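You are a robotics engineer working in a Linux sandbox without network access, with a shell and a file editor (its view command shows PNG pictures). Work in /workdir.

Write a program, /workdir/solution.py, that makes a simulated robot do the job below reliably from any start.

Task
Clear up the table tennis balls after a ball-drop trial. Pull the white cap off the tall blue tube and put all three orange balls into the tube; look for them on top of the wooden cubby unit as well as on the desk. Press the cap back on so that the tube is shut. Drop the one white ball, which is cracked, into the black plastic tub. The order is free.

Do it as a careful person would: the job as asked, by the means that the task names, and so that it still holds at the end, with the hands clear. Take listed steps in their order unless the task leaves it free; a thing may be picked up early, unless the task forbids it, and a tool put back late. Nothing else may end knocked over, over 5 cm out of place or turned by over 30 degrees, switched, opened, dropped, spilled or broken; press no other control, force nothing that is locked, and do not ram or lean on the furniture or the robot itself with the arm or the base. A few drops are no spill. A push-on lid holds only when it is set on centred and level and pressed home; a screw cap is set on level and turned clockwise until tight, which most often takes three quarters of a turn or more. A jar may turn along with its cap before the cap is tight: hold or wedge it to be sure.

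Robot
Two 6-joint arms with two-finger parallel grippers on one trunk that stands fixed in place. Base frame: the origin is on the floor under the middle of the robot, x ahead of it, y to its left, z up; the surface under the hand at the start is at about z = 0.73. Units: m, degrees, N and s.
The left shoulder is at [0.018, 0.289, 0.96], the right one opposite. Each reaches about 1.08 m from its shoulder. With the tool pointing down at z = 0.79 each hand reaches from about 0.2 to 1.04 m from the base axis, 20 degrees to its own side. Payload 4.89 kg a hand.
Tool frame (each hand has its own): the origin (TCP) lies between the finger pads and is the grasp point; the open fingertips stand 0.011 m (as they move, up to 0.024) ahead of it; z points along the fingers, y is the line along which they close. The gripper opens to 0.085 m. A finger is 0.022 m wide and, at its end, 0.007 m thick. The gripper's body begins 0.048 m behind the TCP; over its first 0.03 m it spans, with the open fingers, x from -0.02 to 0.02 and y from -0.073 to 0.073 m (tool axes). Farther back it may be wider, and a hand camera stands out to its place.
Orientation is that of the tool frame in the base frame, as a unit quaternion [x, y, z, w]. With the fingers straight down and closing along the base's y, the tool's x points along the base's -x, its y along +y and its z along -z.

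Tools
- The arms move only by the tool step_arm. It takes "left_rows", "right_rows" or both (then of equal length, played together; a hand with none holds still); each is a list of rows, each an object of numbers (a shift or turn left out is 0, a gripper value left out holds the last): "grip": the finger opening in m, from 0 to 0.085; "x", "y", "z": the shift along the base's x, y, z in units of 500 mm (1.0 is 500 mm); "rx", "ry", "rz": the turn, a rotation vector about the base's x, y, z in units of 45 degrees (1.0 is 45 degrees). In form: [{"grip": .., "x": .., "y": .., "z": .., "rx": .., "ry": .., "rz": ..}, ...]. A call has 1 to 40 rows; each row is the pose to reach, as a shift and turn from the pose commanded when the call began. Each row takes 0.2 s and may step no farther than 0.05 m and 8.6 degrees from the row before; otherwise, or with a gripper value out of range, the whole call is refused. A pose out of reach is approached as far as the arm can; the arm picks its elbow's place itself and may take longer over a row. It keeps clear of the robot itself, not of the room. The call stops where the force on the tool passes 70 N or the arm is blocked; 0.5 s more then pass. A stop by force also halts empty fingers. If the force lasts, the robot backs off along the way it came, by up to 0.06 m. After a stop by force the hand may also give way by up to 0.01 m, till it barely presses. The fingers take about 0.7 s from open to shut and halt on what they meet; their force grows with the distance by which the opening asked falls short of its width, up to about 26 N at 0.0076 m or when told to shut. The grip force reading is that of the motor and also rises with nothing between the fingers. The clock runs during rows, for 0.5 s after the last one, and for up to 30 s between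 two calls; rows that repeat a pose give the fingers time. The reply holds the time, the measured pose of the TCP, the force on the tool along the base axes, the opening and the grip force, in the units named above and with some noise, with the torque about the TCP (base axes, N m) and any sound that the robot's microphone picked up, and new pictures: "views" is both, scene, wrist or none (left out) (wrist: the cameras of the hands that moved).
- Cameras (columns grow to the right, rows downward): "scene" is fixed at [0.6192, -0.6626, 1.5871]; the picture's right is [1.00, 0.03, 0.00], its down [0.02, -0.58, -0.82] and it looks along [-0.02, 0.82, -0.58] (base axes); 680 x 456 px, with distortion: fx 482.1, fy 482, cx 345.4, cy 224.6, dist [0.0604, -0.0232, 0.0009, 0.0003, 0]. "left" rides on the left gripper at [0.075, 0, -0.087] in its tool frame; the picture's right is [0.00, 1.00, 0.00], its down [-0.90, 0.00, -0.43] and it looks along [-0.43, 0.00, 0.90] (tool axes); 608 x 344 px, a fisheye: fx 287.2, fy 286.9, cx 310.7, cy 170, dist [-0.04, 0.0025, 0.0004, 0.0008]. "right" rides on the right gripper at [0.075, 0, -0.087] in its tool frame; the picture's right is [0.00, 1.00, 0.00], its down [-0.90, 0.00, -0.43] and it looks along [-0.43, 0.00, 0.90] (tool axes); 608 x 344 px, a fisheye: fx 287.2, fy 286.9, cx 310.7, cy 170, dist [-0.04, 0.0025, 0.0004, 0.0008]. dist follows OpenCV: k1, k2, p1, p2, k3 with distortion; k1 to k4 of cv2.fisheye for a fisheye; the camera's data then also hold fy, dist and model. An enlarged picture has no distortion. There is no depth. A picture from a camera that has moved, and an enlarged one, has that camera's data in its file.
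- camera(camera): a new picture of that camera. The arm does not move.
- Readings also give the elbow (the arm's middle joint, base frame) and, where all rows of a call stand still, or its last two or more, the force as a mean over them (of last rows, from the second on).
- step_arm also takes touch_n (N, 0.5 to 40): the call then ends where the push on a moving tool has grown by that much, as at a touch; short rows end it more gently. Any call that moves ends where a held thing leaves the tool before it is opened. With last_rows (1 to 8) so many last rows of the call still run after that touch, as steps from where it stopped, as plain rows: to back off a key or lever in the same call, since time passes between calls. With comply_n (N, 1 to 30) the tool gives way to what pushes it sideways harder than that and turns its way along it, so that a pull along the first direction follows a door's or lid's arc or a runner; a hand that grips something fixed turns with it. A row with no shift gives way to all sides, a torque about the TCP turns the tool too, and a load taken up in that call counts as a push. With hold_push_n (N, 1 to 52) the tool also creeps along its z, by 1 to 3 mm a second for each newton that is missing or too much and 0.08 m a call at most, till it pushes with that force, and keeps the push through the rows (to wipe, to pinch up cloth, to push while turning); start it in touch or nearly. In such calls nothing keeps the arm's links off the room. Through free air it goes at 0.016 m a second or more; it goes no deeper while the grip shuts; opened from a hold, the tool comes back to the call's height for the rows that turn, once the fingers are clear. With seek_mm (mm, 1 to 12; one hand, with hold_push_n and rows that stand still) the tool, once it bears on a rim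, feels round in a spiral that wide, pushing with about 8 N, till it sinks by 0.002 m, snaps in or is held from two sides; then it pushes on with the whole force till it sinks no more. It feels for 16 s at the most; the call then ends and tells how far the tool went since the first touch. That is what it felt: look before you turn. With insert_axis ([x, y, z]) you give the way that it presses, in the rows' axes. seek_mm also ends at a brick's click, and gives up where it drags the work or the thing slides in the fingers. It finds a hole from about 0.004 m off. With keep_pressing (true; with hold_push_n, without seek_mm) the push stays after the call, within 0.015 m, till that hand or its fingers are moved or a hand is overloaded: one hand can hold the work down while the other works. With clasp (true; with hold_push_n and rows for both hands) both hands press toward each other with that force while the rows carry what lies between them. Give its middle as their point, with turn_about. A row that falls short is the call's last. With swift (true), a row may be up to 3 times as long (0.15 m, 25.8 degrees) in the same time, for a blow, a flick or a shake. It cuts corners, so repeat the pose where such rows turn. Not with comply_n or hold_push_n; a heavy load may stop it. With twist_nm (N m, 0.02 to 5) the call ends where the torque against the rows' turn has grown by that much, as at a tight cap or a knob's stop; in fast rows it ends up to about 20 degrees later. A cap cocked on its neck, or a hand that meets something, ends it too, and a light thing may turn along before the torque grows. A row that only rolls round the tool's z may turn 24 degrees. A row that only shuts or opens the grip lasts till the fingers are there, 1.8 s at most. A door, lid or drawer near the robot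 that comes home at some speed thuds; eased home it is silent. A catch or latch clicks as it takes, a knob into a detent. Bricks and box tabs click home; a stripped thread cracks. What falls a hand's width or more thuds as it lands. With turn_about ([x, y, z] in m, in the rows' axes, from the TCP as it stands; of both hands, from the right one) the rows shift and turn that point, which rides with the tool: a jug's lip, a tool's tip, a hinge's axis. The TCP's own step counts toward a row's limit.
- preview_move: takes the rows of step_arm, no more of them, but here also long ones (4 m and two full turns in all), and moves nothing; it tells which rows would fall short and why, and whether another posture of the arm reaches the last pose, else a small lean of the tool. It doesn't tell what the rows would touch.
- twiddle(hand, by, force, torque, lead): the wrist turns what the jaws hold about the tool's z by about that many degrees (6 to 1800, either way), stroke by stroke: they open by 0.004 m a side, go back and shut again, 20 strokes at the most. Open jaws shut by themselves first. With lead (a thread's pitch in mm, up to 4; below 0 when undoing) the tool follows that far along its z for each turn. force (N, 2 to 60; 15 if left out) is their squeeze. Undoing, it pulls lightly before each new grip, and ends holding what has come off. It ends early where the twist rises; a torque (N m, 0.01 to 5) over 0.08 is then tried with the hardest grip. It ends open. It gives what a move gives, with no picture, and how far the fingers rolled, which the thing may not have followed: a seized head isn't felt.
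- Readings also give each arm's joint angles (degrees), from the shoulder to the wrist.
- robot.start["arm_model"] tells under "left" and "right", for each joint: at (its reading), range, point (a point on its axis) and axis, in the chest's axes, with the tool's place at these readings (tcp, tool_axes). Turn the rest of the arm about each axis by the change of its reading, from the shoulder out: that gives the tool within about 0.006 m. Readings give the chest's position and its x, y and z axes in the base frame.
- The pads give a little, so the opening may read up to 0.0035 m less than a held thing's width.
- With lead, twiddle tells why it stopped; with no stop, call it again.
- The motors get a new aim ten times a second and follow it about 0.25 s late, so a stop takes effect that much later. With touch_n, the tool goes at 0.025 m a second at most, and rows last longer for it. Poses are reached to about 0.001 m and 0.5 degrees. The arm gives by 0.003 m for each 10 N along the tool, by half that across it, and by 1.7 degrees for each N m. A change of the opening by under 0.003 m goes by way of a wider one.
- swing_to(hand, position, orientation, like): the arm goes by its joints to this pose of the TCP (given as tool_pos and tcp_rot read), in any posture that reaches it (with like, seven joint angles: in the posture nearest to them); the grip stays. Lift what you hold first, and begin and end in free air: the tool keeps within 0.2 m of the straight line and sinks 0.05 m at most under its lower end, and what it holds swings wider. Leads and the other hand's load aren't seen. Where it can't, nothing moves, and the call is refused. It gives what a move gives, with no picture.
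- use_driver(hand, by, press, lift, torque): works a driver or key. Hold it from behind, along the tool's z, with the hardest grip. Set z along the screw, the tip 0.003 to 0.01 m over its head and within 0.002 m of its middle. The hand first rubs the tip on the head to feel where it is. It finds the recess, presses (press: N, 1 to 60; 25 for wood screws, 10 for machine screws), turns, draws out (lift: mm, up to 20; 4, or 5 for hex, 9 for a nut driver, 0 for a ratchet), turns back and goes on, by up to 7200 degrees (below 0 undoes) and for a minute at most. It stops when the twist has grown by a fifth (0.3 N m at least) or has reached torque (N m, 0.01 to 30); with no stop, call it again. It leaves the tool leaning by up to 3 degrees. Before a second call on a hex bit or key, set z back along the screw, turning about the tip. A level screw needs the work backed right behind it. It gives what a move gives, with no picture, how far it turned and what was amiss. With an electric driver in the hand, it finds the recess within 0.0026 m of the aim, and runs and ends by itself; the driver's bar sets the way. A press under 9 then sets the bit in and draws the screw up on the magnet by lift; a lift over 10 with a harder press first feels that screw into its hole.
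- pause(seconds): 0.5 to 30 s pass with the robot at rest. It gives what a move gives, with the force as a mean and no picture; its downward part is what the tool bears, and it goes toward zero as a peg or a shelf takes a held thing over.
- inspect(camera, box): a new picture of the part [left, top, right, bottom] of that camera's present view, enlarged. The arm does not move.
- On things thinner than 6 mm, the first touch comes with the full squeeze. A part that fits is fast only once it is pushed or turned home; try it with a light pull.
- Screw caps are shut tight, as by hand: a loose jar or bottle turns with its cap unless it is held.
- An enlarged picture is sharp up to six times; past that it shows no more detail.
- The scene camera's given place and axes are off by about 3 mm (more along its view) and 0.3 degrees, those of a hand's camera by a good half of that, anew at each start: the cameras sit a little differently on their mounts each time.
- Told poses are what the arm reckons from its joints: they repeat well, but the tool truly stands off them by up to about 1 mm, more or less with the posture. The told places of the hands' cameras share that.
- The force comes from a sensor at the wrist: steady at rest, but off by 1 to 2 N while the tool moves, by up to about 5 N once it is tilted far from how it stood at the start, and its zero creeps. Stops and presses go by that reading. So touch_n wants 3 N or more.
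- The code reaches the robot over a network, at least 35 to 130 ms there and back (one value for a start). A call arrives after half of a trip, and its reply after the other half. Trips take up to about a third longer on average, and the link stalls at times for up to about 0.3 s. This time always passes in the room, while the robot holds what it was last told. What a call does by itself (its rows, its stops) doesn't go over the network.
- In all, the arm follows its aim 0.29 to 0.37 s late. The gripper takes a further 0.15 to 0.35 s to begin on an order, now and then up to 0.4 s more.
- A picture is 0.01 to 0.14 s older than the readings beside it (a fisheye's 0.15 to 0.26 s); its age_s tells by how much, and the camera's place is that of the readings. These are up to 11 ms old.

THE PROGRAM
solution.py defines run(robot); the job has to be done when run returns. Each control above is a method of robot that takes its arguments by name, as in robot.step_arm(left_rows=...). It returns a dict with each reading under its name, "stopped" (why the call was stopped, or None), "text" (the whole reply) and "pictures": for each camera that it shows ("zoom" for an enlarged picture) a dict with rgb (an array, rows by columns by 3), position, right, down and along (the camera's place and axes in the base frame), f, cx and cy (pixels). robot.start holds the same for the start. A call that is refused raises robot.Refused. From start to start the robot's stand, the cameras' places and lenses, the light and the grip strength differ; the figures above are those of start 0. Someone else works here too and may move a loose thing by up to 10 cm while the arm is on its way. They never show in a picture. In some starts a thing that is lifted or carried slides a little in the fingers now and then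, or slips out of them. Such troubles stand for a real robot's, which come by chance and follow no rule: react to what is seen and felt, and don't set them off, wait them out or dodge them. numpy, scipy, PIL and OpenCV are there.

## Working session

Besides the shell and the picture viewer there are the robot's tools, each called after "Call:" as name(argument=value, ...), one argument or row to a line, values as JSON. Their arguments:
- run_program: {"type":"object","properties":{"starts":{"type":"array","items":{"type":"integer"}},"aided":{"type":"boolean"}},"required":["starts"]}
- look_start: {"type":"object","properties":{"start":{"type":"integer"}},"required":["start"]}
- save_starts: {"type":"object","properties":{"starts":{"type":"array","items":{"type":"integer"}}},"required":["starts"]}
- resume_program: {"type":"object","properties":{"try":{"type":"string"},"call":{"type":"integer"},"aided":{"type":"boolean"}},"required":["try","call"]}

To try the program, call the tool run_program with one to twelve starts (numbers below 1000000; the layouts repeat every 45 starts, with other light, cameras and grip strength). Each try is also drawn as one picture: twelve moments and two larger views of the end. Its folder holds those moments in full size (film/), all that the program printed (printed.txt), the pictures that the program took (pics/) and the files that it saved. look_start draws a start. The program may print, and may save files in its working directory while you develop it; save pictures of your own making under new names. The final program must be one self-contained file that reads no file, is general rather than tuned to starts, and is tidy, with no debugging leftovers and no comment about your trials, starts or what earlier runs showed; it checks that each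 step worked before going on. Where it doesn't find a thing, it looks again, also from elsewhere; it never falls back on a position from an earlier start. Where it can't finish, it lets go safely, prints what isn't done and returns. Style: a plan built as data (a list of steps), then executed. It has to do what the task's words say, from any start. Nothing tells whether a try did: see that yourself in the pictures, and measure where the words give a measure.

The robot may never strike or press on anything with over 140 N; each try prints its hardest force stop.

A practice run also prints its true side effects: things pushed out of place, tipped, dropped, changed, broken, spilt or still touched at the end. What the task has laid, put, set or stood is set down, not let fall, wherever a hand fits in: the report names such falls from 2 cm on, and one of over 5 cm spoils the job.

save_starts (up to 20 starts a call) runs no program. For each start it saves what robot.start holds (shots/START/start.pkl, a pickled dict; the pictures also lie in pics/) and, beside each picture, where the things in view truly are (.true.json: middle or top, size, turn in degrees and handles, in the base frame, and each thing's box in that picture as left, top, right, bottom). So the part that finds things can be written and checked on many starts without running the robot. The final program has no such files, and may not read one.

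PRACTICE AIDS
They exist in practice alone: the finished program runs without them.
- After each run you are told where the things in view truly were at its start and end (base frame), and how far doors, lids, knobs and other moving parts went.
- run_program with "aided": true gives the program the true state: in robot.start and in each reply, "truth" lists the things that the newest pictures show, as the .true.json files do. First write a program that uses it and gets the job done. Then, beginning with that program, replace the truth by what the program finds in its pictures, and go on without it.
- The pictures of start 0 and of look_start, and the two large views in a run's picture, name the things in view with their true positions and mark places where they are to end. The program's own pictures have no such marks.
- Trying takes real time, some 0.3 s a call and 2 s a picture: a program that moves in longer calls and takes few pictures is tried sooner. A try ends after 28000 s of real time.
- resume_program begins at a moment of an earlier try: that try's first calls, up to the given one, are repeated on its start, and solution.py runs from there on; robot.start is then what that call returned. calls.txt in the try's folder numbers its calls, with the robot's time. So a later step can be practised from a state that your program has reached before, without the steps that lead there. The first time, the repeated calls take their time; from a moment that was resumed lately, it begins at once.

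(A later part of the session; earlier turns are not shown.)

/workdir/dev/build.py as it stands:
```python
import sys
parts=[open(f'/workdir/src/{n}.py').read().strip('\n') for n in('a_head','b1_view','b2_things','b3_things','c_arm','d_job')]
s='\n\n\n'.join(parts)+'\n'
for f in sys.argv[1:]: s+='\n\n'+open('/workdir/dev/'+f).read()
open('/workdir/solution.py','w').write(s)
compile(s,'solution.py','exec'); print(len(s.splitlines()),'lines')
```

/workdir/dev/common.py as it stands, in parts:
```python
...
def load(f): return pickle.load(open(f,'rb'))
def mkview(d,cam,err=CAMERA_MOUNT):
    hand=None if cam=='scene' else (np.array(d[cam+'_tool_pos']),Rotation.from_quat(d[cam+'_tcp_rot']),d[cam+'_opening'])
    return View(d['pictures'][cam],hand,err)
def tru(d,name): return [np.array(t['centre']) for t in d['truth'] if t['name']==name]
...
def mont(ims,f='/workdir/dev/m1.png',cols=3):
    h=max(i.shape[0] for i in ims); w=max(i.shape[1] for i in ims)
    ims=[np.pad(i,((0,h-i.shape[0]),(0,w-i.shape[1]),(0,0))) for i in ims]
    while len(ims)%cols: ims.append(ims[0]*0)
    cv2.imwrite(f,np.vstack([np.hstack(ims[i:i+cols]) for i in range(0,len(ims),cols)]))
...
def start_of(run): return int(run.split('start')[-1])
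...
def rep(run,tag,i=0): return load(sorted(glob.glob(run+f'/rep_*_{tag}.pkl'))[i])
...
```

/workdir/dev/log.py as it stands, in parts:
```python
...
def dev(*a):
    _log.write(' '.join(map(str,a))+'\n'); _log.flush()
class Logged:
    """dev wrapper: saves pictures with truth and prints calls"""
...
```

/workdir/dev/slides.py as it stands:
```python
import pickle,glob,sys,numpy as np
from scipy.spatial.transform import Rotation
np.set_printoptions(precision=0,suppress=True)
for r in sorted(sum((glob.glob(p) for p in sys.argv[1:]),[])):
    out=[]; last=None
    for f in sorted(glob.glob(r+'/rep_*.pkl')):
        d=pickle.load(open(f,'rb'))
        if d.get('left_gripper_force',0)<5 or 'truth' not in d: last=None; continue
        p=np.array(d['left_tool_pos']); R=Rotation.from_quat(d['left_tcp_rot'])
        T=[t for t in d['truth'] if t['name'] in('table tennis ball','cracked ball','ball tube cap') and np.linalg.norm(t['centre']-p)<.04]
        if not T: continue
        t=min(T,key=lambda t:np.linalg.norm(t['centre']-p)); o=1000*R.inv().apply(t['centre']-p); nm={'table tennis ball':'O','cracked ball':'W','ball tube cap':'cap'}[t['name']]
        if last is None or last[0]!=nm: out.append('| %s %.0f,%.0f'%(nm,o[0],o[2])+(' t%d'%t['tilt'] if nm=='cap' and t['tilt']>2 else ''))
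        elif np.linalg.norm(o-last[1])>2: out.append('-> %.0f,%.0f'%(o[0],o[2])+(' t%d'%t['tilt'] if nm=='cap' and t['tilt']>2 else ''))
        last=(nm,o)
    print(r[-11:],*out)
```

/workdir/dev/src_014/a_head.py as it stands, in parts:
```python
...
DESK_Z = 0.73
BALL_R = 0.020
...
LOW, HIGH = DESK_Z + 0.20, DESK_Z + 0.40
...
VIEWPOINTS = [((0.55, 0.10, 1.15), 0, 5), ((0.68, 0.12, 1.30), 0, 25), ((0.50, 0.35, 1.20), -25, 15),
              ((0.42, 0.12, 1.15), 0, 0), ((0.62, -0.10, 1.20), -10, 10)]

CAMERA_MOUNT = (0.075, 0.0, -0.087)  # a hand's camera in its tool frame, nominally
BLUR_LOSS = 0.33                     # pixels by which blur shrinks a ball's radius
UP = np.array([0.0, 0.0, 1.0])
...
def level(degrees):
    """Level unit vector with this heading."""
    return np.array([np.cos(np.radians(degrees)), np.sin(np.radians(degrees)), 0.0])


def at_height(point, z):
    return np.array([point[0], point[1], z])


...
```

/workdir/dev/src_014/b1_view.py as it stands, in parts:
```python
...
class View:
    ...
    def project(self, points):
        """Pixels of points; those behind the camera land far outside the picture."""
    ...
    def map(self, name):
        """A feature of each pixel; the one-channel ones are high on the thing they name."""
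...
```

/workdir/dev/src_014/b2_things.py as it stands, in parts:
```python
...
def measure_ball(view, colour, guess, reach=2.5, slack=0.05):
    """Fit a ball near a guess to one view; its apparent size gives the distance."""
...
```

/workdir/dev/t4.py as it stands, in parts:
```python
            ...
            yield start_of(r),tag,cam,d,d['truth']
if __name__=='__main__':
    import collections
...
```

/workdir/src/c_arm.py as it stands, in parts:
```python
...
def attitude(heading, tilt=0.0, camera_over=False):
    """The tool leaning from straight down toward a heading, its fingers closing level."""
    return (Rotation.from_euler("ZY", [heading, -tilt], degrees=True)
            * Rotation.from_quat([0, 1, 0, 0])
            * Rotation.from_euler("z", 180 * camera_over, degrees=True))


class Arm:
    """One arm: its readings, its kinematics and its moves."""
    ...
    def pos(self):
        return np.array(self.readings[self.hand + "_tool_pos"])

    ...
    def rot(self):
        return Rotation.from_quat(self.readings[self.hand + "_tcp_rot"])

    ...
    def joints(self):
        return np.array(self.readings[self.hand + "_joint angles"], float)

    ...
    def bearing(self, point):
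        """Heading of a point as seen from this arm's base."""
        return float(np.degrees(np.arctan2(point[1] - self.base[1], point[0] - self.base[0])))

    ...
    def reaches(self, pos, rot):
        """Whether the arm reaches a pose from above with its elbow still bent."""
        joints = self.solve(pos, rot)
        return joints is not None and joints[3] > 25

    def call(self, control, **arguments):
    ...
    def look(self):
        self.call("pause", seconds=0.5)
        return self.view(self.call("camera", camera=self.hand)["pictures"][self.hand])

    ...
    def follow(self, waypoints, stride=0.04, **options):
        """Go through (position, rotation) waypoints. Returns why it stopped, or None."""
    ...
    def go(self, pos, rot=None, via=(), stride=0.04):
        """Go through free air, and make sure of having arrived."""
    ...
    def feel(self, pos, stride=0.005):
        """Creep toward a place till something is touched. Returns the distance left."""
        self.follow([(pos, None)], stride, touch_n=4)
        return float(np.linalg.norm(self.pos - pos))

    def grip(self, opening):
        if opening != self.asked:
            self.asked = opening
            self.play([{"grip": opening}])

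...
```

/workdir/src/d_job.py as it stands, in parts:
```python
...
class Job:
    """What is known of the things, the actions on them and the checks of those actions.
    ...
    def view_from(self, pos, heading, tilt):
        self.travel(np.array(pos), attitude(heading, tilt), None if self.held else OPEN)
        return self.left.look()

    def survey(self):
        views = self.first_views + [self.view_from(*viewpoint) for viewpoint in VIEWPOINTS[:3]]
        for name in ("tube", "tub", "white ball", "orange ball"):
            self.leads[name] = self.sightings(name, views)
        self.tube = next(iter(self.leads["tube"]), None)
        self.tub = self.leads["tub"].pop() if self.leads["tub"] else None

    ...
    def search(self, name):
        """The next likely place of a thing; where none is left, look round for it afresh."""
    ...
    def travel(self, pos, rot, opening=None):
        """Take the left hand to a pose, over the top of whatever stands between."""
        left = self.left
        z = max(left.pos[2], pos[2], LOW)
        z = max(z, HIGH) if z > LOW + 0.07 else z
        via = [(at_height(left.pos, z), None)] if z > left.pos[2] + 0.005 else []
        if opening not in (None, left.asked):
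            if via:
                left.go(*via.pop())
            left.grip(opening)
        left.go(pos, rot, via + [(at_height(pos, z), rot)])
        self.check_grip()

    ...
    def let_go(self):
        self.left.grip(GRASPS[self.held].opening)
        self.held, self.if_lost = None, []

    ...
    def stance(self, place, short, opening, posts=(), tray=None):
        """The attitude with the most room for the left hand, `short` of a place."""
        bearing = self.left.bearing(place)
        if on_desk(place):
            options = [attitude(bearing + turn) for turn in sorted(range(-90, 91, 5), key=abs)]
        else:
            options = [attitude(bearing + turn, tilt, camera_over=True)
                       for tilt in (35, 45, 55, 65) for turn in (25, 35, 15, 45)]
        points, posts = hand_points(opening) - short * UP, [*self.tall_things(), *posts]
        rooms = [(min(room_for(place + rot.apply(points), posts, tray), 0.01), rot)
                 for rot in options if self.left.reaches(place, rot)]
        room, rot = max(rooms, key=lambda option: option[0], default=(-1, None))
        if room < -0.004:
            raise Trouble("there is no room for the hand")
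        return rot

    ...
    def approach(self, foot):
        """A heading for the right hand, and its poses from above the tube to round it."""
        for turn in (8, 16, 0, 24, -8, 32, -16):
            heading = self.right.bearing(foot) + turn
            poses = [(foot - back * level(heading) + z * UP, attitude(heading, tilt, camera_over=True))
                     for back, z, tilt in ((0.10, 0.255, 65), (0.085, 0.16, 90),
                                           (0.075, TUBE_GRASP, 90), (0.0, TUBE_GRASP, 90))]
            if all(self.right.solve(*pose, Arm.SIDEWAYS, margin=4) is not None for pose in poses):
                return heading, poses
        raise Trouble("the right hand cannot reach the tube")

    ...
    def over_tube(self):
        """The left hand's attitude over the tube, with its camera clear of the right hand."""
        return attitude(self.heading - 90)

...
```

View /workdir/dev/m1.png

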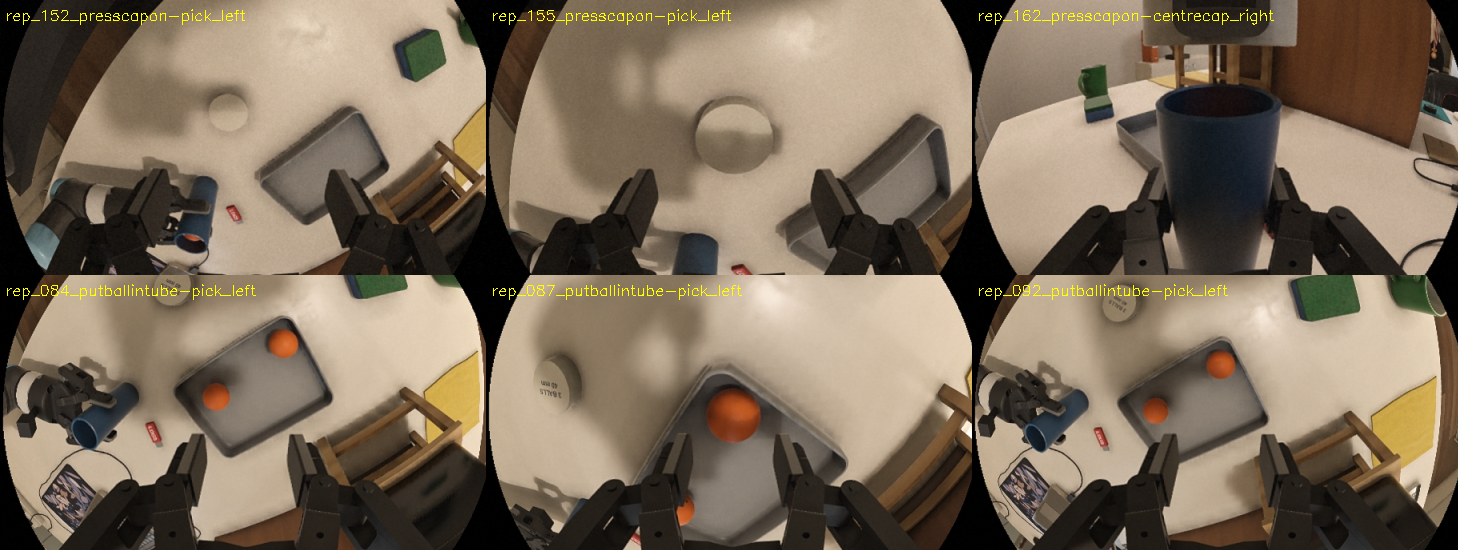

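```bash
cd /workdir; grep -n "!!" runs/01[0-3]_*/log.txt runs/009_*/log.txt | grep -v "job is done" | cut -c1-200 | head -20; grep -n "cap=" runs/012_start22/log.txt | cut -c1-160; echo; grep -n -i "leaves\|left the\|slip\|slid" runs/0*/log.txt | grep -v 015_ | cut -c1-260 | head; python3 dev/slides.py 'runs/01[23]_*' | cut -c1-200 | head -50
```

```text
runs/011_start19/log.txt:173:!! Not done: let go of the tube
runs/011_start20/log.txt:44:!! Trying to hold the tube: the tube is not where it was seen
runs/011_start20/log.txt:53:!! Trying to hold the tube: the tube is not where it was seen
runs/011_start20/log.txt:62:!! Trying to hold the tube: the tube is not where it was seen
runs/011_start20/log.txt:71:!! Trying to hold the tube: the tube is not where it was seen
runs/011_start20/log.txt:77:!! Not done: hold the tube; pull the cap off; stand the cap on the desk; put the first orange ball into the tube; put the second orange ball into the tube; put the third or
runs/011_start21/log.txt:45:!! Trying to hold the tube: the tube is not where it was seen
runs/011_start21/log.txt:54:!! Trying to hold the tube: the tube is not where it was seen
runs/011_start21/log.txt:63:!! Trying to hold the tube: the tube is not where it was seen
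runs/011_start21/log.txt:72:!! Trying to hold the tube: the tube is not where it was seen
runs/011_start21/log.txt:78:!! Not done: hold the tube; pull the cap off; stand the cap on the desk; put the first orange ball into the tube; put the second orange ball into the tube; put the third or
runs/012_start22/log.txt:64:!! Trying to stand the cap on the desk: something is under the cap
runs/012_start22/log.txt:70:!! Trying to stand the cap on the desk: something is under the cap
runs/012_start22/log.txt:76:!! Trying to stand the cap on the desk: something is under the cap
runs/012_start22/log.txt:82:!! Trying to stand the cap on the desk: something is under the cap
runs/012_start22/log.txt:89:!! Trying to set down what the hand still holds: something is under the cap
runs/012_start22/log.txt:94:!! Trying to set down what the hand still holds: the left hand stopped in row 6 (left hand): the held thing left the tool; the commanded pose is now the measured one
runs/012_start22/log.txt:128:!! Not done: stand the cap on the desk; put the first orange ball into the tube; put the second orange ball into the tube; put the third orange ball into the tube
runs/012_start26/log.txt:91:!! Trying to put the first orange ball into the tube: no orange ball could be taken where one was expected
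runs/012_start26/log.txt:170:!! Trying to put the third orange ball into the tube: no orange ball could be taken where one was expected
3:   #3 truth tube=[0.5, -0.07, 0.797] O1=[0.942, 0.18, 1.046] O2=[0.57, 0.135, 0.754] O3=[0.585, 0.07, 0.754] W=[0.646, 0.053, 0.751] tub=[0.817, 0.262, 0.956]
55:   #55 truth cap=[0.501, -0.07, 0.896]
60:   #60 truth cap=[0.431, 0.112, 0.942] tilt 1
66:   #66 truth cap=[0.43, 0.112, 0.942]
72:   #72 truth cap=[0.43, 0.111, 0.942]
78:   #78 truth cap=[0.431, 0.112, 0.942]
85:   #84 truth cap=[0.43, 0.112, 0.942]
91:   #90 truth cap=[0.431, 0.112, 0.941]
96:   #94 truth cap=[0.396, 0.113, 0.741]
112:   #109 truth cap=[0.5, -0.07, 0.891] tilt 1
119:   #116 truth cap=[0.5, -0.07, 0.868]

runs/012_start22/log.txt:93:   #91 bareplace-viewfrom step l t144 p[0.3997, 0.1103, 0.783] F[0.0, 0.4, 0.5] o0.0471 g0 q6 6 STOP stopped in row 6 (left hand): the held thing left the tool; the commanded pose is now the measured one heard: thud
runs/012_start22/log.txt:94:!! Trying to set down what the hand still holds: the left hand stopped in row 6 (left hand): the held thing left the tool; the commanded pose is now the measured one
012_start20 | W 1,16 | cap 0,15 | O -1,13 | O 0,12 | O -0,12 | cap 0,15
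012_start21 | W -0,15 | cap -0,15 | O -1,12 | O -1,12 | O -1,12 | cap -0,15
012_start22 | W 1,13 | cap 0,17 -> -0,28 | cap 1,16
012_start23 | W 1,15 | cap 0,15 | O -0,13 | O 0,13 | O -0,14 | cap 2,15
012_start24 | W 1,13 | cap 0,17 | O 1,11 | O 0,7 | O -0,12 | cap 0,17
012_start25 | W 1,14 | cap -0,16 | O 0,13 | O 1,12 | O -1,9 | cap 0,15
012_start26 | W 1,13 | cap -1,16 | O -2,11 | O -1,5 | O -1,7 | cap -1,15
012_start27 | W 1,14 | cap -0,15 | O -0,12 | O -1,12 | O -1,13 | cap 0,14
013_start22 | W 2,15 | cap 1,12 | O -1,10 | O -1,11 | O 0,6 | cap -0,12
013_start26 | W -0,13 | cap -1,13 | O -1,9 | O -1,12 | O -2,11 | cap -0,11
013_start28 | W 1,15 | cap -0,13 | O -1,11 | O 0,12 | O -1,12 | cap -0,12
013_start29 | W 1,14 | cap 1,12 | O 0,12 | O -0,12 | O -0,13 | cap 0,12
013_start30 | W 1,15 | cap -1,12 | O -0,11 | O -0,9 | O -1,11 | cap -0,12
013_start31 | W 1,10 | cap -1,13 | O -2,11 | O 0,10 | O -1,8 | cap -1,12
013_start32 | W 2,13 | cap 1,12 | O -0,12 | O 0,12 | O -0,12 | cap 0,12
013_start33 | W 1,14 | cap 1,12 | O 0,12 | O 0,11 | O -0,13 | cap -0,12
013_start34 | W 0,15 | cap 0,12 | O 0,8 | O -0,8 | O -3,12 | cap -1,12
013_start35 | W 1,15 | cap -0,12 | O 0,12 | O 0,11 | O -1,13 | cap -0,12
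013_start36 | W 1,16 | cap 1,11 | O 0,13 | O -0,12 | O -1,13 | cap -0,12
013_start37 | W 1,13 | cap -0,12 | O 0,11 | O -1,8 | O -1,0 | cap -0,11
```

```bash
cd /workdir; for d in runs/012_* runs/013_*; do echo -n "$(basename $d) g=$(grep -o 'o0.039[0-9] g[0-9]*' $d/log.txt | head -3 | tail -1 | cut -d g -f2)  "; python3 dev/slides.py $d | cut -d'|' -f2-; done; sed -n '50,62p' runs/012_start22/log.txt | cut -c1-170;  sed -n '/== put the third/,/== press/p' runs/013_start37/log.txt | cut -c1-170
```

```text
012_start20 g=40   W 1,16 | cap 0,15 | O -1,13 | O 0,12 | O -0,12 | cap 0,15
012_start21 g=27   W -0,15 | cap -0,15 | O -1,12 | O -1,12 | O -1,12 | cap -0,15
012_start22 g=39   W 1,13 | cap 0,17 -> -0,28 | cap 1,16
012_start23 g=36   W 1,15 | cap 0,15 | O -0,13 | O 0,13 | O -0,14 | cap 2,15
012_start24 g=28   W 1,13 | cap 0,17 | O 1,11 | O 0,7 | O -0,12 | cap 0,17
012_start25 g=41   W 1,14 | cap -0,16 | O 0,13 | O 1,12 | O -1,9 | cap 0,15
012_start26 g=28   W 1,13 | cap -1,16 | O -2,11 | O -1,5 | O -1,7 | cap -1,15
012_start27 g=30   W 1,14 | cap -0,15 | O -0,12 | O -1,12 | O -1,13 | cap 0,14
013_start22 g=39   W 2,15 | cap 1,12 | O -1,10 | O -1,11 | O 0,6 | cap -0,12
013_start26 g=28   W -0,13 | cap -1,13 | O -1,9 | O -1,12 | O -2,11 | cap -0,11
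013_start28 g=28   W 1,15 | cap -0,13 | O -1,11 | O 0,12 | O -1,12 | cap -0,12
013_start29 g=45   W 1,14 | cap 1,12 | O 0,12 | O -0,12 | O -0,13 | cap 0,12
013_start30 g=28   W 1,15 | cap -1,12 | O -0,11 | O -0,9 | O -1,11 | cap -0,12
013_start31 g=41   W 1,10 | cap -1,13 | O -2,11 | O 0,10 | O -1,8 | cap -1,12
013_start32 g=42   W 2,13 | cap 1,12 | O -0,12 | O 0,12 | O -0,12 | cap 0,12
013_start33 g=38   W 1,14 | cap 1,12 | O 0,12 | O 0,11 | O -0,13 | cap -0,12
013_start34 g=35   W 0,15 | cap 0,12 | O 0,8 | O -0,8 | O -3,12 | cap -1,12
013_start35 g=30   W 1,15 | cap -0,12 | O 0,12 | O 0,11 | O -1,13 | cap -0,12
013_start36 g=23   W 1,16 | cap 1,11 | O 0,13 | O -0,12 | O -1,13 | cap -0,12
013_start37 g=28   W 1,13 | cap -0,12 | O 0,11 | O -1,8 | O -1,0 | cap -0,11
      find_cap -> [ 0.4989 -0.0713  0.879 ] (0.0s)
      measure_cap_from_side -> [[ 0.5009 -0.0695  0.8565], [0.0031 0.0033 0.    ]] (0.4s)
   #51 worked-pullcap step l t80 p[0.5004, -0.0705, 0.8831] F[-0.6, -0.5, -0.4] o0.0851 g0 q6 -7  
   #52 worked-pullcap step l t82 p[0.4999, -0.071, 0.8847] F[-1.5, -0.6, 4.6] o0.0547 g30 q6 -7  
   #53 worked-pullcap step l t85 p[0.5, -0.0709, 0.9125] F[-0.3, 0.3, -0.7] o0.0547 g30 q6 -7  heard: pop
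   #55 truth cap=[0.501, -0.07, 0.896]
      blue_height -> 0.1455 (0.0s)
      blue_height -> 0.1455 (0.0s)
== stand the cap on the desk
   #58 -tubeisopen step l t90 p[0.4301, 0.1109, 0.9703] F[0.2, -0.3, -0.4] o0.0540 g21 q6 4  
   #60 truth cap=[0.431, 0.112, 0.942] tilt 1
      bare_place -> [0.4    0.1103 0.73  ] (0.1s)
   #61 bareplace-viewfrom step l t93 p[0.3993, 0.1096, 0.7815] F[0.0, 0.4, 0.2] o0.0540 g22 q6 6  
== put the third orange ball into the tube
      stance -> att[-173.   35.    0.] (0.0s)
   #105 -tubeholds step l t154 p[0.5517, -0.1733, 1.2031] F[-0.4, -0.1, 0.4] o0.0475 g0 q6 -7  left hand out of reach, approached as far as the arm can: row 8 (row 8: joi
   #106 -tubeholds step l t158 p[0.8179, 0.1163, 1.2286] F[1.1, 1.0, -1.0] o0.0475 g0 q6 -161  
   #108 truth tube=[0.5, -0.12, 0.798] O2=[0.501, -0.119, 0.754] O3=[0.5, -0.121, 0.794]
      balls_near -> [Ball([0.941  0.13   1.0505] q0.99)] (0.3s)
      stance -> att[-173.   35.    0.] (0.0s)
   #109 putballintube-pick step l t161 p[0.9067, 0.1254, 1.1006] F[1.1, 1.4, -0.8] o0.0479 g0 q6 -163  
      balls_near -> [Ball([0.9423 0.1301 1.0463] q0.99)] (0.0s)
   #112 putballintube-pick step l t163 p[0.919, 0.1276, 1.0792] F[1.4, 0.9, -0.8] o0.0479 g0 q6 -163  
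   #113 putballintube-pick step l t165 p[0.936, 0.1291, 1.0563] F[1.3, 1.2, -0.6] o0.0475 g0 q6 -164  
   #114 putballintube-pick step l t167 p[0.9359, 0.1291, 1.0564] F[1.5, 1.2, 0.0] o0.0396 g27 q6 -163  
   #115 putballintube-pick step l t168 p[0.9361, 0.129, 1.1059] F[1.4, 1.1, -1.6] o0.0396 g28 q6 -163  
   #116 putballintube-pick step l t173 p[0.5019, -0.1194, 0.9301] F[-0.5, 0.4, 0.3] o0.0396 g28 q6 -8  
   #118 truth O1=[0.503, -0.12, 0.93] O2=[0.501, -0.12, 0.754]
      measure_ball -> Ball([ 0.5094 -0.1271  0.9054] q0.36) (0.0s)
   #119 worked-putballintube step l t176 p[0.5018, -0.1196, 0.9102] F[-0.8, 0.2, 0.5] o0.0396 g28 q6 -8  
   #120 worked-putballintube step l t177 p[0.5019, -0.1196, 0.891] F[-0.4, 0.1, 0.5] o0.0396 g28 q6 -8  
   #121 worked-putballintube step l t179 p[0.5019, -0.1196, 0.8911] F[-0.4, 0.6, 0.6] o0.0488 g0 q6 -8  
   #122 worked-putballintube step l t181 p[0.5524, -0.1752, 0.9301] F[-0.5, 0.7, 0.3] o0.0488 g0 q6 -8  
   #124 truth O1=[0.501, -0.119, 0.834] O2=[0.501, -0.119, 0.754]
      count_in_tube -> 3 (0.0s)
== press the cap back on
```

```bash
cd /workdir; cat > dev/t24.py <<'EOF'
exec(open('/workdir/dev/common.py').read())
class R: pass
rp=[]
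for i in range(45):
    d=load(f'/workdir/shots/{i}/start.pkl'); rp.append(d['right_tool_pos']+d['left_tool_pos']+d['chest position'])
rp=np.array(rp); print(rp.min(0),rp.max(0))
r=R(); r.start=d; L=Arm(r,'left',d); Rr=Arm(r,'right',d)
print(L.limits)
for y in (0.03,0.13,0.25):
  for tilt in (35,45,55,65,72,80):
    row=[]
    for turn in (-10,0,15,25,35,45):
        best=0
        for x in np.arange(0.9,1.25,0.01):
            p=np.array([x,y,1.046]); rot=attitude(L.bearing(p)+turn,tilt,True)
            if L.reaches(p,rot): best=x
        row.append(best)
    print(y,tilt,np.array(row))
print('left over tube / right approach')
exec(open('/workdir/src/d_job.py').read())
j=Job.__new__(Job); j.left=L; j.right=Rr
for x in (0.40,0.45,0.5,0.55,0.6,0.65):
    row=[]
    for y in (-0.22,-0.17,-0.12,-0.07,-0.02,0.03):
        f=np.array([x,y,DESK_Z])
        try:
            j.heading,_=j.approach(f); rot=j.over_tube()
            ok=[L.reaches(at_height(f,z),rot) for z in (0.88,0.97,HIGH)]+[L.reaches(at_height(f,LOW)+0.075*level(j.heading-90),rot)]
            row.append('%3.0f %s'%(j.heading,''.join('ny'[o] for o in ok)))
        except Trouble: row.append('   none ')
    print(x,row)
EOF
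python3 dev/t24.py
```

```text
[ 0.34 -0.27  1.22  0.33  0.12  1.22 -0.   -0.    0.96] [ 0.53 -0.08  1.34  0.51  0.28  1.35  0.    0.    0.96]
[[-170.  170.]
 [ -95.  112.]
 [   0.    0.]
 [   2.  164.]
 [ -66.  273.]
 [-170.  170.]
 [-175.  175.]]
0.03 35 [0.97 0.   0.   0.96 0.94 0.92]
0.03 45 [1.   0.   0.   0.99 0.97 0.95]
0.03 55 [0.98 0.   0.   0.   0.99 0.97]
0.03 65 [0.   0.   0.   0.   1.   0.97]
0.03 72 [0.   0.   0.   0.   0.   0.97]
0.03 80 [0 0 0 0 0 0]
0.13 35 [1.01 0.   0.   0.99 0.98 0.96]
0.13 45 [1.04 0.   0.   1.02 1.01 0.99]
0.13 55 [1.02 0.   0.   0.   1.03 1.  ]
0.13 65 [0.   0.   0.   0.   1.03 1.01]
0.13 72 [0.   0.   0.   0.   0.   1.01]
0.13 80 [0 0 0 0 0 0]
0.25 35 [1.03 0.   0.   1.02 1.01 0.99]
0.25 45 [1.07 0.   0.   1.05 1.04 1.02]
0.25 55 [1.05 0.   0.   0.   1.05 1.03]
0.25 65 [0.   0.   0.   0.   1.06 1.04]
0.25 72 [0.   0.   0.   0.   0.   1.04]
0.25 80 [0 0 0 0 0 0]
left over tube / right approachTraceback (most recent call last):
  File "/workdir/dev/t24.py", line 29, in <module>
    row.append('%3.0f %s'%(j.heading,''.join('ny'[o] for o in ok)))
                                     ~~~~~~~^^^^^^^^^^^^^^^^^^^^^
  File "/workdir/dev/t24.py", line 29, in <genexpr>
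    row.append('%3.0f %s'%(j.heading,''.join('ny'[o] for o in ok)))
                                             ~~~~^^^
TypeError: string indices must be integers, not 'numpy.bool'
```

```bash
cd /workdir; python3 - <<'EOF'
def edit(p,pairs):
    s=open(p).read()
    for a,b in pairs:
        assert s.count(a)==1,(a,s.count(a)); s=s.replace(a,b)
    open(p,'w').write(s)
edit('/workdir/src/a_head.py',[('''CAMERA_MOUNT = (0.075''','''RIGHT_ASIDE = (0.36, -0.40, 1.25)    # where the right hand waits till it is needed
CAMERA_MOUNT = (0.075''')])
edit('/workdir/src/c_arm.py',[('''        return joints is not None and joints[3] > 25
''','''        return joints is not None and joints[3] > 18

    def drawn_in(self, pos, rot):
        """A place, moved toward the arm's base as far as it takes for the arm to reach it."""
        places = (pos - back * level(self.bearing(pos)) for back in np.arange(0, 0.2, 0.02))
        return next((place for place in places if self.reaches(place, rot)), pos)
''')])
edit('/workdir/src/d_job.py',[('''        z = max(left.pos[2], pos[2], LOW)
        z = max(z, HIGH) if z > LOW + 0.07 else z
        via = [(at_height(left.pos, z), None)] if z > left.pos[2] + 0.005 else []
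        if opening not in (None, left.asked):
            if via:
                left.go(*via.pop())
            left.grip(opening)
        left.go(pos, rot, via + [(at_height(pos, z), rot)])
''','''        z = HIGH if max(left.pos[2], pos[2]) > LOW + 0.07 else LOW
        via = [(at_height(left.pos, LOW), None)] * bool(left.pos[2] < LOW - 0.005)
        if left.pos[2] < z - 0.005:
            via.append((left.drawn_in(at_height(left.pos, z), left.rot), None))
        if opening not in (None, left.asked):
            left.follow(via)
            left.grip(opening)
            via = []
        if pos[2] < z:
            via.append((left.drawn_in(at_height(pos, z), rot), rot))
        left.go(pos, rot, via)
'''),
('''    def survey(self):
''','''    def survey(self):
        self.right.go(np.array(RIGHT_ASIDE))
'''),
('''                       for tilt in (35, 45, 55, 65) for turn in (25, 35, 15, 45)]''',
'''                       for tilt in (35, 45, 55) for turn in (25, 35, 15, -10, -20, 45)]'''),
('''                 for rot in options if self.left.reaches(place, rot)]''','''                 for rot in options if self.left.reaches(place - rot.apply(0.01 * UP), rot)]''')])
EOF
sed -i "s/'ny'\[o\]/'ny'[int(o)]/" dev/t24.py; python3 dev/t24.py | tail -26
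```

```text
 [-175.  175.]]
0.03 35 [0.98 0.   0.   0.97 0.95 0.94]
0.03 45 [1.02 0.   0.   1.   0.98 0.96]
0.03 55 [0.98 0.   0.   0.   1.   0.98]
0.03 65 [0.   0.   0.   0.   1.01 0.98]
0.03 72 [0.   0.   0.   0.   0.   0.98]
0.03 80 [0 0 0 0 0 0]
0.13 35 [1.02 0.   0.   1.   0.99 0.97]
0.13 45 [1.05 0.   0.   1.03 1.02 1.  ]
0.13 55 [1.02 0.   0.   0.   1.04 1.01]
0.13 65 [0.   0.   0.   0.   1.04 1.02]
0.13 72 [0.   0.   0.   0.   0.   1.02]
0.13 80 [0 0 0 0 0 0]
0.25 35 [1.04 0.   0.   1.03 1.02 1.  ]
0.25 45 [1.08 0.   0.   1.06 1.05 1.03]
0.25 55 [1.05 0.   0.   0.   1.06 1.04]
0.25 65 [0.   0.   0.   0.   1.07 1.05]
0.25 72 [0.   0.   0.   0.   0.   1.05]
0.25 80 [0 0 0 0 0 0]
left over tube / right approach
0.4 ['   none ', '   none ', ' 65 yyyy', ' 70 yyyy', ' 58 yyyy', ' 61 yyyy']
0.45 ['   none ', ' 57 yyyy', ' 54 yyyy', ' 50 yyyy', ' 54 yyyy', ' 57 yyyy']
0.5 [' 48 yyyy', ' 46 yyyy', ' 42 yyyy', ' 47 yyyy', ' 50 yyyy', ' 54 yyyy']
0.55 [' 30 yyny', ' 35 yyyy', ' 39 yyyy', ' 44 yyyy', ' 47 yyyy', ' 51 yyyy']
0.6 [' 28 yynn', ' 33 yyyy', ' 37 yyyy', ' 41 yyyy', ' 45 yyyy', ' 48 yyyy']
0.65 [' 27 yynn', ' 31 yynn', ' 35 yyyy', ' 39 yyyy', ' 42 yyyy', ' 45 yyyy']
```

```bash
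cd /workdir; sed -i 's/for turn in (8, 16, 0, 24, -8, 32, -16):/for turn in (8, 16, 0, 24, -8, 32, 40, 48, 56):/' src/d_job.py; python3 dev/t24.py | tail -6
cat > dev/coll.py <<'EOF'
# dev: pictures of the white ball on the bare desk
def run(robot):
    robot=Logged(robot); job=Job(robot); left=job.left
    rng=np.random.default_rng(int(abs(robot.start['pictures']['scene']['position'][0])*1e4))
    job.survey()
    def W(): return [np.array(t['centre']) for t in robot.truth if t['name']=='cracked ball'][0]
    home=job.leads['white ball'][0].copy(); home[2]=0.751; at=home.copy()
    spots=[(-0.01,-0.075),(0.055,-0.06),(0.03,-0.095),(0.07,-0.02),(-0.18,0.06),(-0.10,-0.06),(-0.03,0.22),(-0.19,0.15)]
    for k,i in enumerate(list(rng.permutation(4)[:2])+list(4+rng.permutation(4)[:1])):
        robot.tag='move'
        rot=job.stance(at,0.012,0.048) if k else attitude(-56)
        job.travel(at+0.06*UP,rot,0.048); left.look(); at=W()+[0,0,0.002]
        left.go(at+0.04*UP); left.feel(at+0.012*UP); left.grip(0.025); job.held='white ball'; left.go(at+0.07*UP)
        to=at_height(home+np.r_[spots[i],0]+np.r_[rng.uniform(-0.005,0.005,2),0],0.749)
        rot=attitude(left.bearing(to)+rng.uniform(-40,40))
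        job.travel(to+0.04*UP,rot); left.feel(to+0.004*UP,0.003); job.let_go(); left.go(to+0.07*UP)
        off=home if k<2 else to+np.r_[rng.uniform(-0.07,0.07,2),0]
        for tag,p,h in (('far%d'%k,off,0.22),('over%d'%k,to,0.22),('close%d'%k,to+np.r_[rng.uniform(-0.004,0.004,2),0],0.06)):
            robot.tag=tag; job.travel(p+h*UP,job.stance(p,h,0.048)); left.look(); dev('AIM',tag,p.tolist())
        at=to
        if k!=1:
            for n,v in enumerate(VIEWPOINTS):
                robot.tag='vp%d%d'%(k,n); job.view_from(*v)
            robot.tag='sc%d'%k; robot.camera(camera='scene')
    dev('MOUNT',np.median(left.mounts,axis=0).tolist())
EOF
python3 dev/build.py log.py coll.py
```

```text
0.4 ['   none ', '   none ', ' 65 yyyy', ' 70 yyyy', ' 58 yyyy', ' 61 yyyy']
0.45 ['   none ', ' 57 yyyy', ' 54 yyyy', ' 50 yyyy', ' 54 yyyy', ' 57 yyyy']
0.5 [' 48 yyyy', ' 46 yyyy', ' 42 yyyy', ' 47 yyyy', ' 50 yyyy', ' 54 yyyy']
0.55 [' 30 yyny', ' 35 yyyy', ' 39 yyyy', ' 44 yyyy', ' 47 yyyy', ' 51 yyyy']
0.6 [' 28 yynn', ' 33 yyyy', ' 37 yyyy', ' 41 yyyy', ' 45 yyyy', ' 48 yyyy']
0.65 [' 27 yynn', ' 31 yynn', ' 35 yyyy', ' 39 yyyy', ' 42 yyyy', ' 45 yyyy']
1424 lines
```

Call:
run_program(
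  starts=[12,13,14,15,16,17,18,19,20,21],
  aided=true,
)

```text
start 12: the program crashed; ended at 110 s after 78 calls; force stops 1, the hardest at 103 N; side effects: cracked ball is still touched; ball tube cap is still touched; picture: runs/016_start12/film.png
truly, at the start (base frame, m): ball tube middle [0.55, -0.12, 0.797], turned -180.0 degrees; table tennis ball middle [0.992, 0.13, 1.046], turned 44.0 degrees; table tennis ball middle [0.62, 0.085, 0.754], turned -15.0 degrees; table tennis ball middle [0.635, 0.02, 0.754], turned 179.0 degrees; cracked ball middle [0.696, 0.003, 0.751], turned -83.0 degrees; plastic tub middle [0.867, 0.212, 0.956], turned -180.0 degrees; ball tube cap middle [0.55, -0.12, 0.868], turned -180.0 degrees
truly, at the end (base frame, m): ball tube middle [0.553, -0.12, 0.798], turned 179.0 degrees; table tennis ball middle [0.992, 0.13, 1.046], turned 44.0 degrees; table tennis ball middle [0.62, 0.085, 0.754], turned -15.0 degrees; table tennis ball middle [0.635, 0.02, 0.754], turned 179.0 degrees; cracked ball middle [0.606, -0.068, 0.838], turned -91.0 degrees; plastic tub middle [0.867, 0.212, 0.956], turned -180.0 degrees; ball tube cap middle [0.555, -0.12, 0.869], turned 177.0 degrees; usb stick middle [0.636, -0.125, 0.734], turned -110.0 degrees; ball tray middle [0.66, 0.07, 0.746], turned -180.0 degrees; gamepad plug middle [0.723, -0.361, 0.742], turned 13.0 degrees; round laptop jack middle [0.842, -0.336, 0.742], turned 13.0 degrees; wooden riser middle [0.867, 0.212, 0.809], turned -180.0 degrees; sponge middle [0.595, 0.33, 0.746]
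truly, parts that move: glue gun trigger slides from 0 (shut) to 7 (open) mm: -0 at the start, -0 to -0 on the way, -0 at the end
Traceback (most recent call last):
  File "solution.py", line 1415, in run
    job.travel(to+0.04*UP,rot); left.feel(to+0.004*UP,0.003); job.let_go(); left.go(to+0.07*UP)
    ~~~~~~~~~~^^^^^^^^^^^^^^^^
  File "solution.py", line 995, in travel
    left.go(pos, rot, via)
    ~~~~~~~^^^^^^^^^^^^^^^
  File "solution.py", line 831, in go
    raise Trouble(f"the {self.hand} hand {stopped}")
<run_path>.Trouble: the left hand stopped in row 11 (left hand): the force on the tool passed its limit at 103 N (the readings are from after the stop); the commanded pose is now the measured one

start 13: the program ran to its end; ended at 148 s after 108 calls; force stops 0; side effects: none; picture: runs/016_start13/film.png
truly, at the start (base frame, m): ball tube middle [0.5, -0.07, 0.797], turned -180.0 degrees; table tennis ball middle [0.942, 0.18, 1.046], turned 44.0 degrees; table tennis ball middle [0.57, 0.135, 0.754], turned -15.0 degrees; table tennis ball middle [0.585, 0.07, 0.754], turned 179.0 degrees; cracked ball middle [0.646, 0.053, 0.751], turned -83.0 degrees; plastic tub middle [0.817, 0.262, 0.956], turned -180.0 degrees; ball tube cap middle [0.5, -0.07, 0.868], turned -180.0 degrees
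truly, at the end (base frame, m): ball tube middle [0.5, -0.07, 0.797], turned -180.0 degrees; table tennis ball middle [0.942, 0.18, 1.046], turned 44.0 degrees; table tennis ball middle [0.57, 0.135, 0.754], turned -15.0 degrees; table tennis ball middle [0.585, 0.07, 0.754], turned 179.0 degrees; cracked ball middle [0.46, 0.114, 0.747], turned -11.0 degrees; plastic tub middle [0.817, 0.262, 0.956], turned -180.0 degrees; ball tube cap middle [0.5, -0.07, 0.868], turned -180.0 degrees

start 14: the program ran to its end; ended at 146 s after 108 calls; force stops 0; side effects: none; picture: runs/016_start14/film.png
truly, at the start (base frame, m): ball tube middle [0.5, -0.12, 0.797], turned -180.0 degrees; table tennis ball middle [0.942, 0.13, 1.046], turned 44.0 degrees; table tennis ball middle [0.57, 0.085, 0.754], turned -15.0 degrees; table tennis ball middle [0.585, 0.02, 0.754], turned 179.0 degrees; cracked ball middle [0.646, 0.003, 0.751], turned -83.0 degrees; plastic tub middle [0.817, 0.212, 0.956], turned -180.0 degrees; ball tube cap middle [0.5, -0.12, 0.868], turned -180.0 degrees
truly, at the end (base frame, m): ball tube middle [0.5, -0.12, 0.797], turned -180.0 degrees; table tennis ball middle [0.942, 0.13, 1.046], turned 44.0 degrees; table tennis ball middle [0.569, 0.085, 0.754], turned -15.0 degrees; table tennis ball middle [0.583, 0.02, 0.754], turned 179.0 degrees; cracked ball middle [0.456, 0.157, 0.747], turned -43.0 degrees; plastic tub middle [0.817, 0.212, 0.956], turned -180.0 degrees; ball tube cap middle [0.5, -0.12, 0.868], turned -180.0 degrees
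truly, parts that move: glue gun trigger slides from 0 (shut) to 7 (open) mm: -0 at the start, -0 to -0 on the way, -0 at the end

start 15: the program ran to its end; ended at 145 s after 108 calls; force stops 0; side effects: none; picture: runs/016_start15/film.png
truly, at the start (base frame, m): ball tube middle [0.55, -0.12, 0.797], turned -180.0 degrees; table tennis ball middle [0.992, 0.13, 1.046], turned 44.0 degrees; table tennis ball middle [0.62, 0.085, 0.754], turned -15.0 degrees; table tennis ball middle [0.635, 0.02, 0.754], turned 179.0 degrees; cracked ball middle [0.696, 0.003, 0.751], turned -83.0 degrees; plastic tub middle [0.867, 0.212, 0.956], turned -180.0 degrees
truly, at the end (base frame, m): ball tube middle [0.55, -0.12, 0.797], turned -180.0 degrees; table tennis ball middle [0.992, 0.13, 1.046], turned 44.0 degrees; table tennis ball middle [0.62, 0.085, 0.754], turned -15.0 degrees; table tennis ball middle [0.635, 0.02, 0.754], turned 179.0 degrees; cracked ball middle [0.52, 0.067, 0.747], turned -95.0 degrees; plastic tub middle [0.867, 0.212, 0.956], turned -180.0 degrees; ball tube cap middle [0.55, -0.12, 0.868], turned -180.0 degrees
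truly, parts that move: glue gun trigger slides from 0 (shut) to 7 (open) mm: -0 at the start, -0 to -0 on the way, -0 at the end

start 16: the program ran to its end; ended at 142 s after 108 calls; force stops 0; side effects: none; picture: runs/016_start16/film.png
truly, at the start (base frame, m): ball tube middle [0.5, -0.07, 0.797], turned 180.0 degrees; table tennis ball middle [0.942, 0.18, 1.046], turned 44.0 degrees; table tennis ball middle [0.57, 0.135, 0.754], turned -15.0 degrees; table tennis ball middle [0.585, 0.07, 0.754], turned 179.0 degrees; cracked ball middle [0.646, 0.053, 0.751], turned -83.0 degrees; plastic tub middle [0.817, 0.262, 0.956], turned 180.0 degrees
truly, at the end (base frame, m): ball tube middle [0.5, -0.07, 0.797], turned 180.0 degrees; table tennis ball middle [0.942, 0.18, 1.046], turned 44.0 degrees; table tennis ball middle [0.57, 0.135, 0.754], turned -15.0 degrees; table tennis ball middle [0.585, 0.07, 0.754], turned 179.0 degrees; cracked ball middle [0.47, 0.109, 0.747], turned -119.0 degrees; plastic tub middle [0.817, 0.262, 0.956], turned 180.0 degrees; ball tube cap middle [0.5, -0.07, 0.868], turned 180.0 degrees
truly, parts that move: glue gun trigger slides from 0 (shut) to 7 (open) mm: -0 at the start, -0 to -0 on the way, -0 at the end

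start 17: the program ran to its end; ended at 146 s after 108 calls; force stops 0; side effects: none; picture: runs/016_start17/film.png
truly, at the start (base frame, m): ball tube middle [0.5, -0.12, 0.797], turned 180.0 degrees; table tennis ball middle [0.942, 0.13, 1.046], turned 44.0 degrees; table tennis ball middle [0.57, 0.085, 0.754], turned -15.0 degrees; table tennis ball middle [0.585, 0.02, 0.754], turned 179.0 degrees; cracked ball middle [0.646, 0.003, 0.751], turned -83.0 degrees; plastic tub middle [0.817, 0.212, 0.956], turned 180.0 degrees; ball tube cap middle [0.5, -0.12, 0.868], turned 180.0 degrees
truly, at the end (base frame, m): ball tube middle [0.5, -0.12, 0.797], turned 180.0 degrees; table tennis ball middle [0.942, 0.13, 1.046], turned 44.0 degrees; table tennis ball middle [0.57, 0.085, 0.754], turned -15.0 degrees; table tennis ball middle [0.585, 0.02, 0.754], turned 179.0 degrees; cracked ball middle [0.465, 0.062, 0.747], turned -31.0 degrees; plastic tub middle [0.817, 0.212, 0.956], turned 180.0 degrees; ball tube cap middle [0.5, -0.12, 0.868], turned 180.0 degrees
truly, parts that move: space bar slides from 0 (shut) to 1 (open) mm: -0 at the start, -0 to -0 on the way, -0 at the end

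start 18: the program ran to its end; ended at 148 s after 108 calls; force stops 0; side effects: none; picture: runs/016_start18/film.png
truly, at the start (base frame, m): ball tube middle [0.55, -0.12, 0.797], turned -180.0 degrees; table tennis ball middle [0.992, 0.13, 1.046], turned 44.0 degrees; table tennis ball middle [0.62, 0.085, 0.754], turned -15.0 degrees; table tennis ball middle [0.635, 0.02, 0.754], turned 179.0 degrees; cracked ball middle [0.696, 0.003, 0.751], turned -83.0 degrees; plastic tub middle [0.867, 0.212, 0.956], turned -180.0 degrees
truly, at the end (base frame, m): ball tube middle [0.55, -0.12, 0.797], turned -180.0 degrees; table tennis ball middle [0.992, 0.13, 1.046], turned 44.0 degrees; table tennis ball middle [0.62, 0.085, 0.754], turned -15.0 degrees; table tennis ball middle [0.635, 0.02, 0.754], turned 179.0 degrees; cracked ball middle [0.509, 0.152, 0.747], turned -126.0 degrees; plastic tub middle [0.867, 0.212, 0.956], turned -180.0 degrees; ball tube cap middle [0.55, -0.12, 0.868], turned -180.0 degrees

start 19: the program ran to its end; ended at 155 s after 108 calls; force stops 0; side effects: none; picture: runs/016_start19/film.png
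truly, at the start (base frame, m): ball tube middle [0.5, -0.07, 0.797], turned 180.0 degrees; table tennis ball middle [0.942, 0.18, 1.046], turned 44.0 degrees; table tennis ball middle [0.57, 0.135, 0.754], turned -15.0 degrees; table tennis ball middle [0.585, 0.07, 0.754], turned 179.0 degrees; cracked ball middle [0.646, 0.053, 0.751], turned -83.0 degrees; plastic tub middle [0.817, 0.262, 0.956], turned 180.0 degrees; ball tube cap middle [0.5, -0.07, 0.868], turned 180.0 degrees
truly, at the end (base frame, m): ball tube middle [0.5, -0.07, 0.797], turned 180.0 degrees; table tennis ball middle [0.942, 0.18, 1.046], turned 44.0 degrees; table tennis ball middle [0.57, 0.135, 0.754], turned -15.0 degrees; table tennis ball middle [0.585, 0.07, 0.754], turned 179.0 degrees; cracked ball middle [0.618, 0.271, 0.747], turned -47.0 degrees; plastic tub middle [0.817, 0.262, 0.956], turned 180.0 degrees; ball tube cap middle [0.5, -0.07, 0.868], turned 180.0 degrees
truly, parts that move: glue gun trigger slides from 0 (shut) to 7 (open) mm: -0 at the start, -0 to -0 on the way, -0 at the end

start 20: the program ran to its end; ended at 146 s after 108 calls; force stops 0; side effects: none; picture: runs/016_start20/film.png
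truly, at the start (base frame, m): ball tube middle [0.5, -0.12, 0.797], turned 180.0 degrees; table tennis ball middle [0.942, 0.13, 1.046], turned 44.0 degrees; table tennis ball middle [0.57, 0.085, 0.754], turned -15.0 degrees; table tennis ball middle [0.585, 0.02, 0.754], turned 179.0 degrees; cracked ball middle [0.646, 0.003, 0.751], turned -83.0 degrees; plastic tub middle [0.817, 0.212, 0.956], turned 180.0 degrees; ball tube cap middle [0.5, -0.12, 0.868], turned 180.0 degrees
truly, at the end (base frame, m): ball tube middle [0.5, -0.12, 0.797], turned 180.0 degrees; table tennis ball middle [0.942, 0.13, 1.046], turned 44.0 degrees; table tennis ball middle [0.57, 0.085, 0.754], turned -15.0 degrees; table tennis ball middle [0.585, 0.02, 0.754], turned 179.0 degrees; cracked ball middle [0.461, 0.158, 0.746], turned -82.0 degrees; plastic tub middle [0.817, 0.212, 0.956], turned 180.0 degrees; ball tube cap middle [0.5, -0.12, 0.868], turned 180.0 degrees

start 21: the program ran to its end; ended at 143 s after 108 calls; force stops 0; side effects: none; picture: runs/016_start21/film.png
truly, at the start (base frame, m): ball tube middle [0.55, -0.12, 0.797], turned 180.0 degrees; table tennis ball middle [0.992, 0.13, 1.046], turned 44.0 degrees; table tennis ball middle [0.62, 0.085, 0.754], turned -15.0 degrees; table tennis ball middle [0.635, 0.02, 0.754], turned 179.0 degrees; cracked ball middle [0.696, 0.003, 0.751], turned -83.0 degrees; plastic tub middle [0.867, 0.212, 0.956], turned 180.0 degrees; ball tube cap middle [0.55, -0.12, 0.868], turned 180.0 degrees
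truly, at the end (base frame, m): ball tube middle [0.55, -0.12, 0.797], turned 180.0 degrees; table tennis ball middle [0.992, 0.13, 1.046], turned 44.0 degrees; table tennis ball middle [0.62, 0.085, 0.754], turned -15.0 degrees; table tennis ball middle [0.635, 0.02, 0.754], turned 179.0 degrees; cracked ball middle [0.664, 0.22, 0.747], turned 5.0 degrees; plastic tub middle [0.867, 0.212, 0.956], turned 180.0 degrees; ball tube cap middle [0.55, -0.12, 0.868], turned 180.0 degrees
```

```bash
cd /workdir; cat > dev/t25.py <<'EOF'
exec(open('/workdir/dev/common.py').read())
import re,ast
def dataset():
    out=[]
    for run in sorted(glob.glob('/workdir/runs/016_*')):
        log=open(run+'/log.txt').read()
        m=re.search(r'MOUNT (.*)',log); mount=ast.literal_eval(m.group(1)) if m else CAMERA_MOUNT
        for tag,p in re.findall(r'AIM (\w+) (.*)',log):
            d=rep(run,tag+'_left'); w=tru(rep(run,'close'+tag[-1]+'_left'),'cracked ball')[0]
            out.append((start_of(run),tag,mkview(d,'left',mount),np.array(ast.literal_eval(p)),w))
    return out
if __name__=='__main__':
    D=dataset(); ims=[]
    for s,tag,v,p,w in D:
        if tag.startswith('over'): continue
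        c=v.project(w); r=int(2.2*v.focal[0]*BALL_R/np.linalg.norm(w-v.origin))
        im=cv2.resize(cv2.getRectSubPix(v.rgb[:,:,::-1].astype(np.uint8).copy(),(2*r,2*r),tuple(map(float,c))),(120,120),interpolation=cv2.INTER_CUBIC)
        b=measure_ball(v,'white',w+[0,0,0.002],slack=(0.01,0.01,0.004))
        cv2.putText(im,'%d %.2f'%(s,b.quality),(2,12),0,0.4,(255,0,0),1); ims.append(im)
    mont(ims,cols=12)
EOF
python3 dev/t25.py
```

```text
(no output)
```

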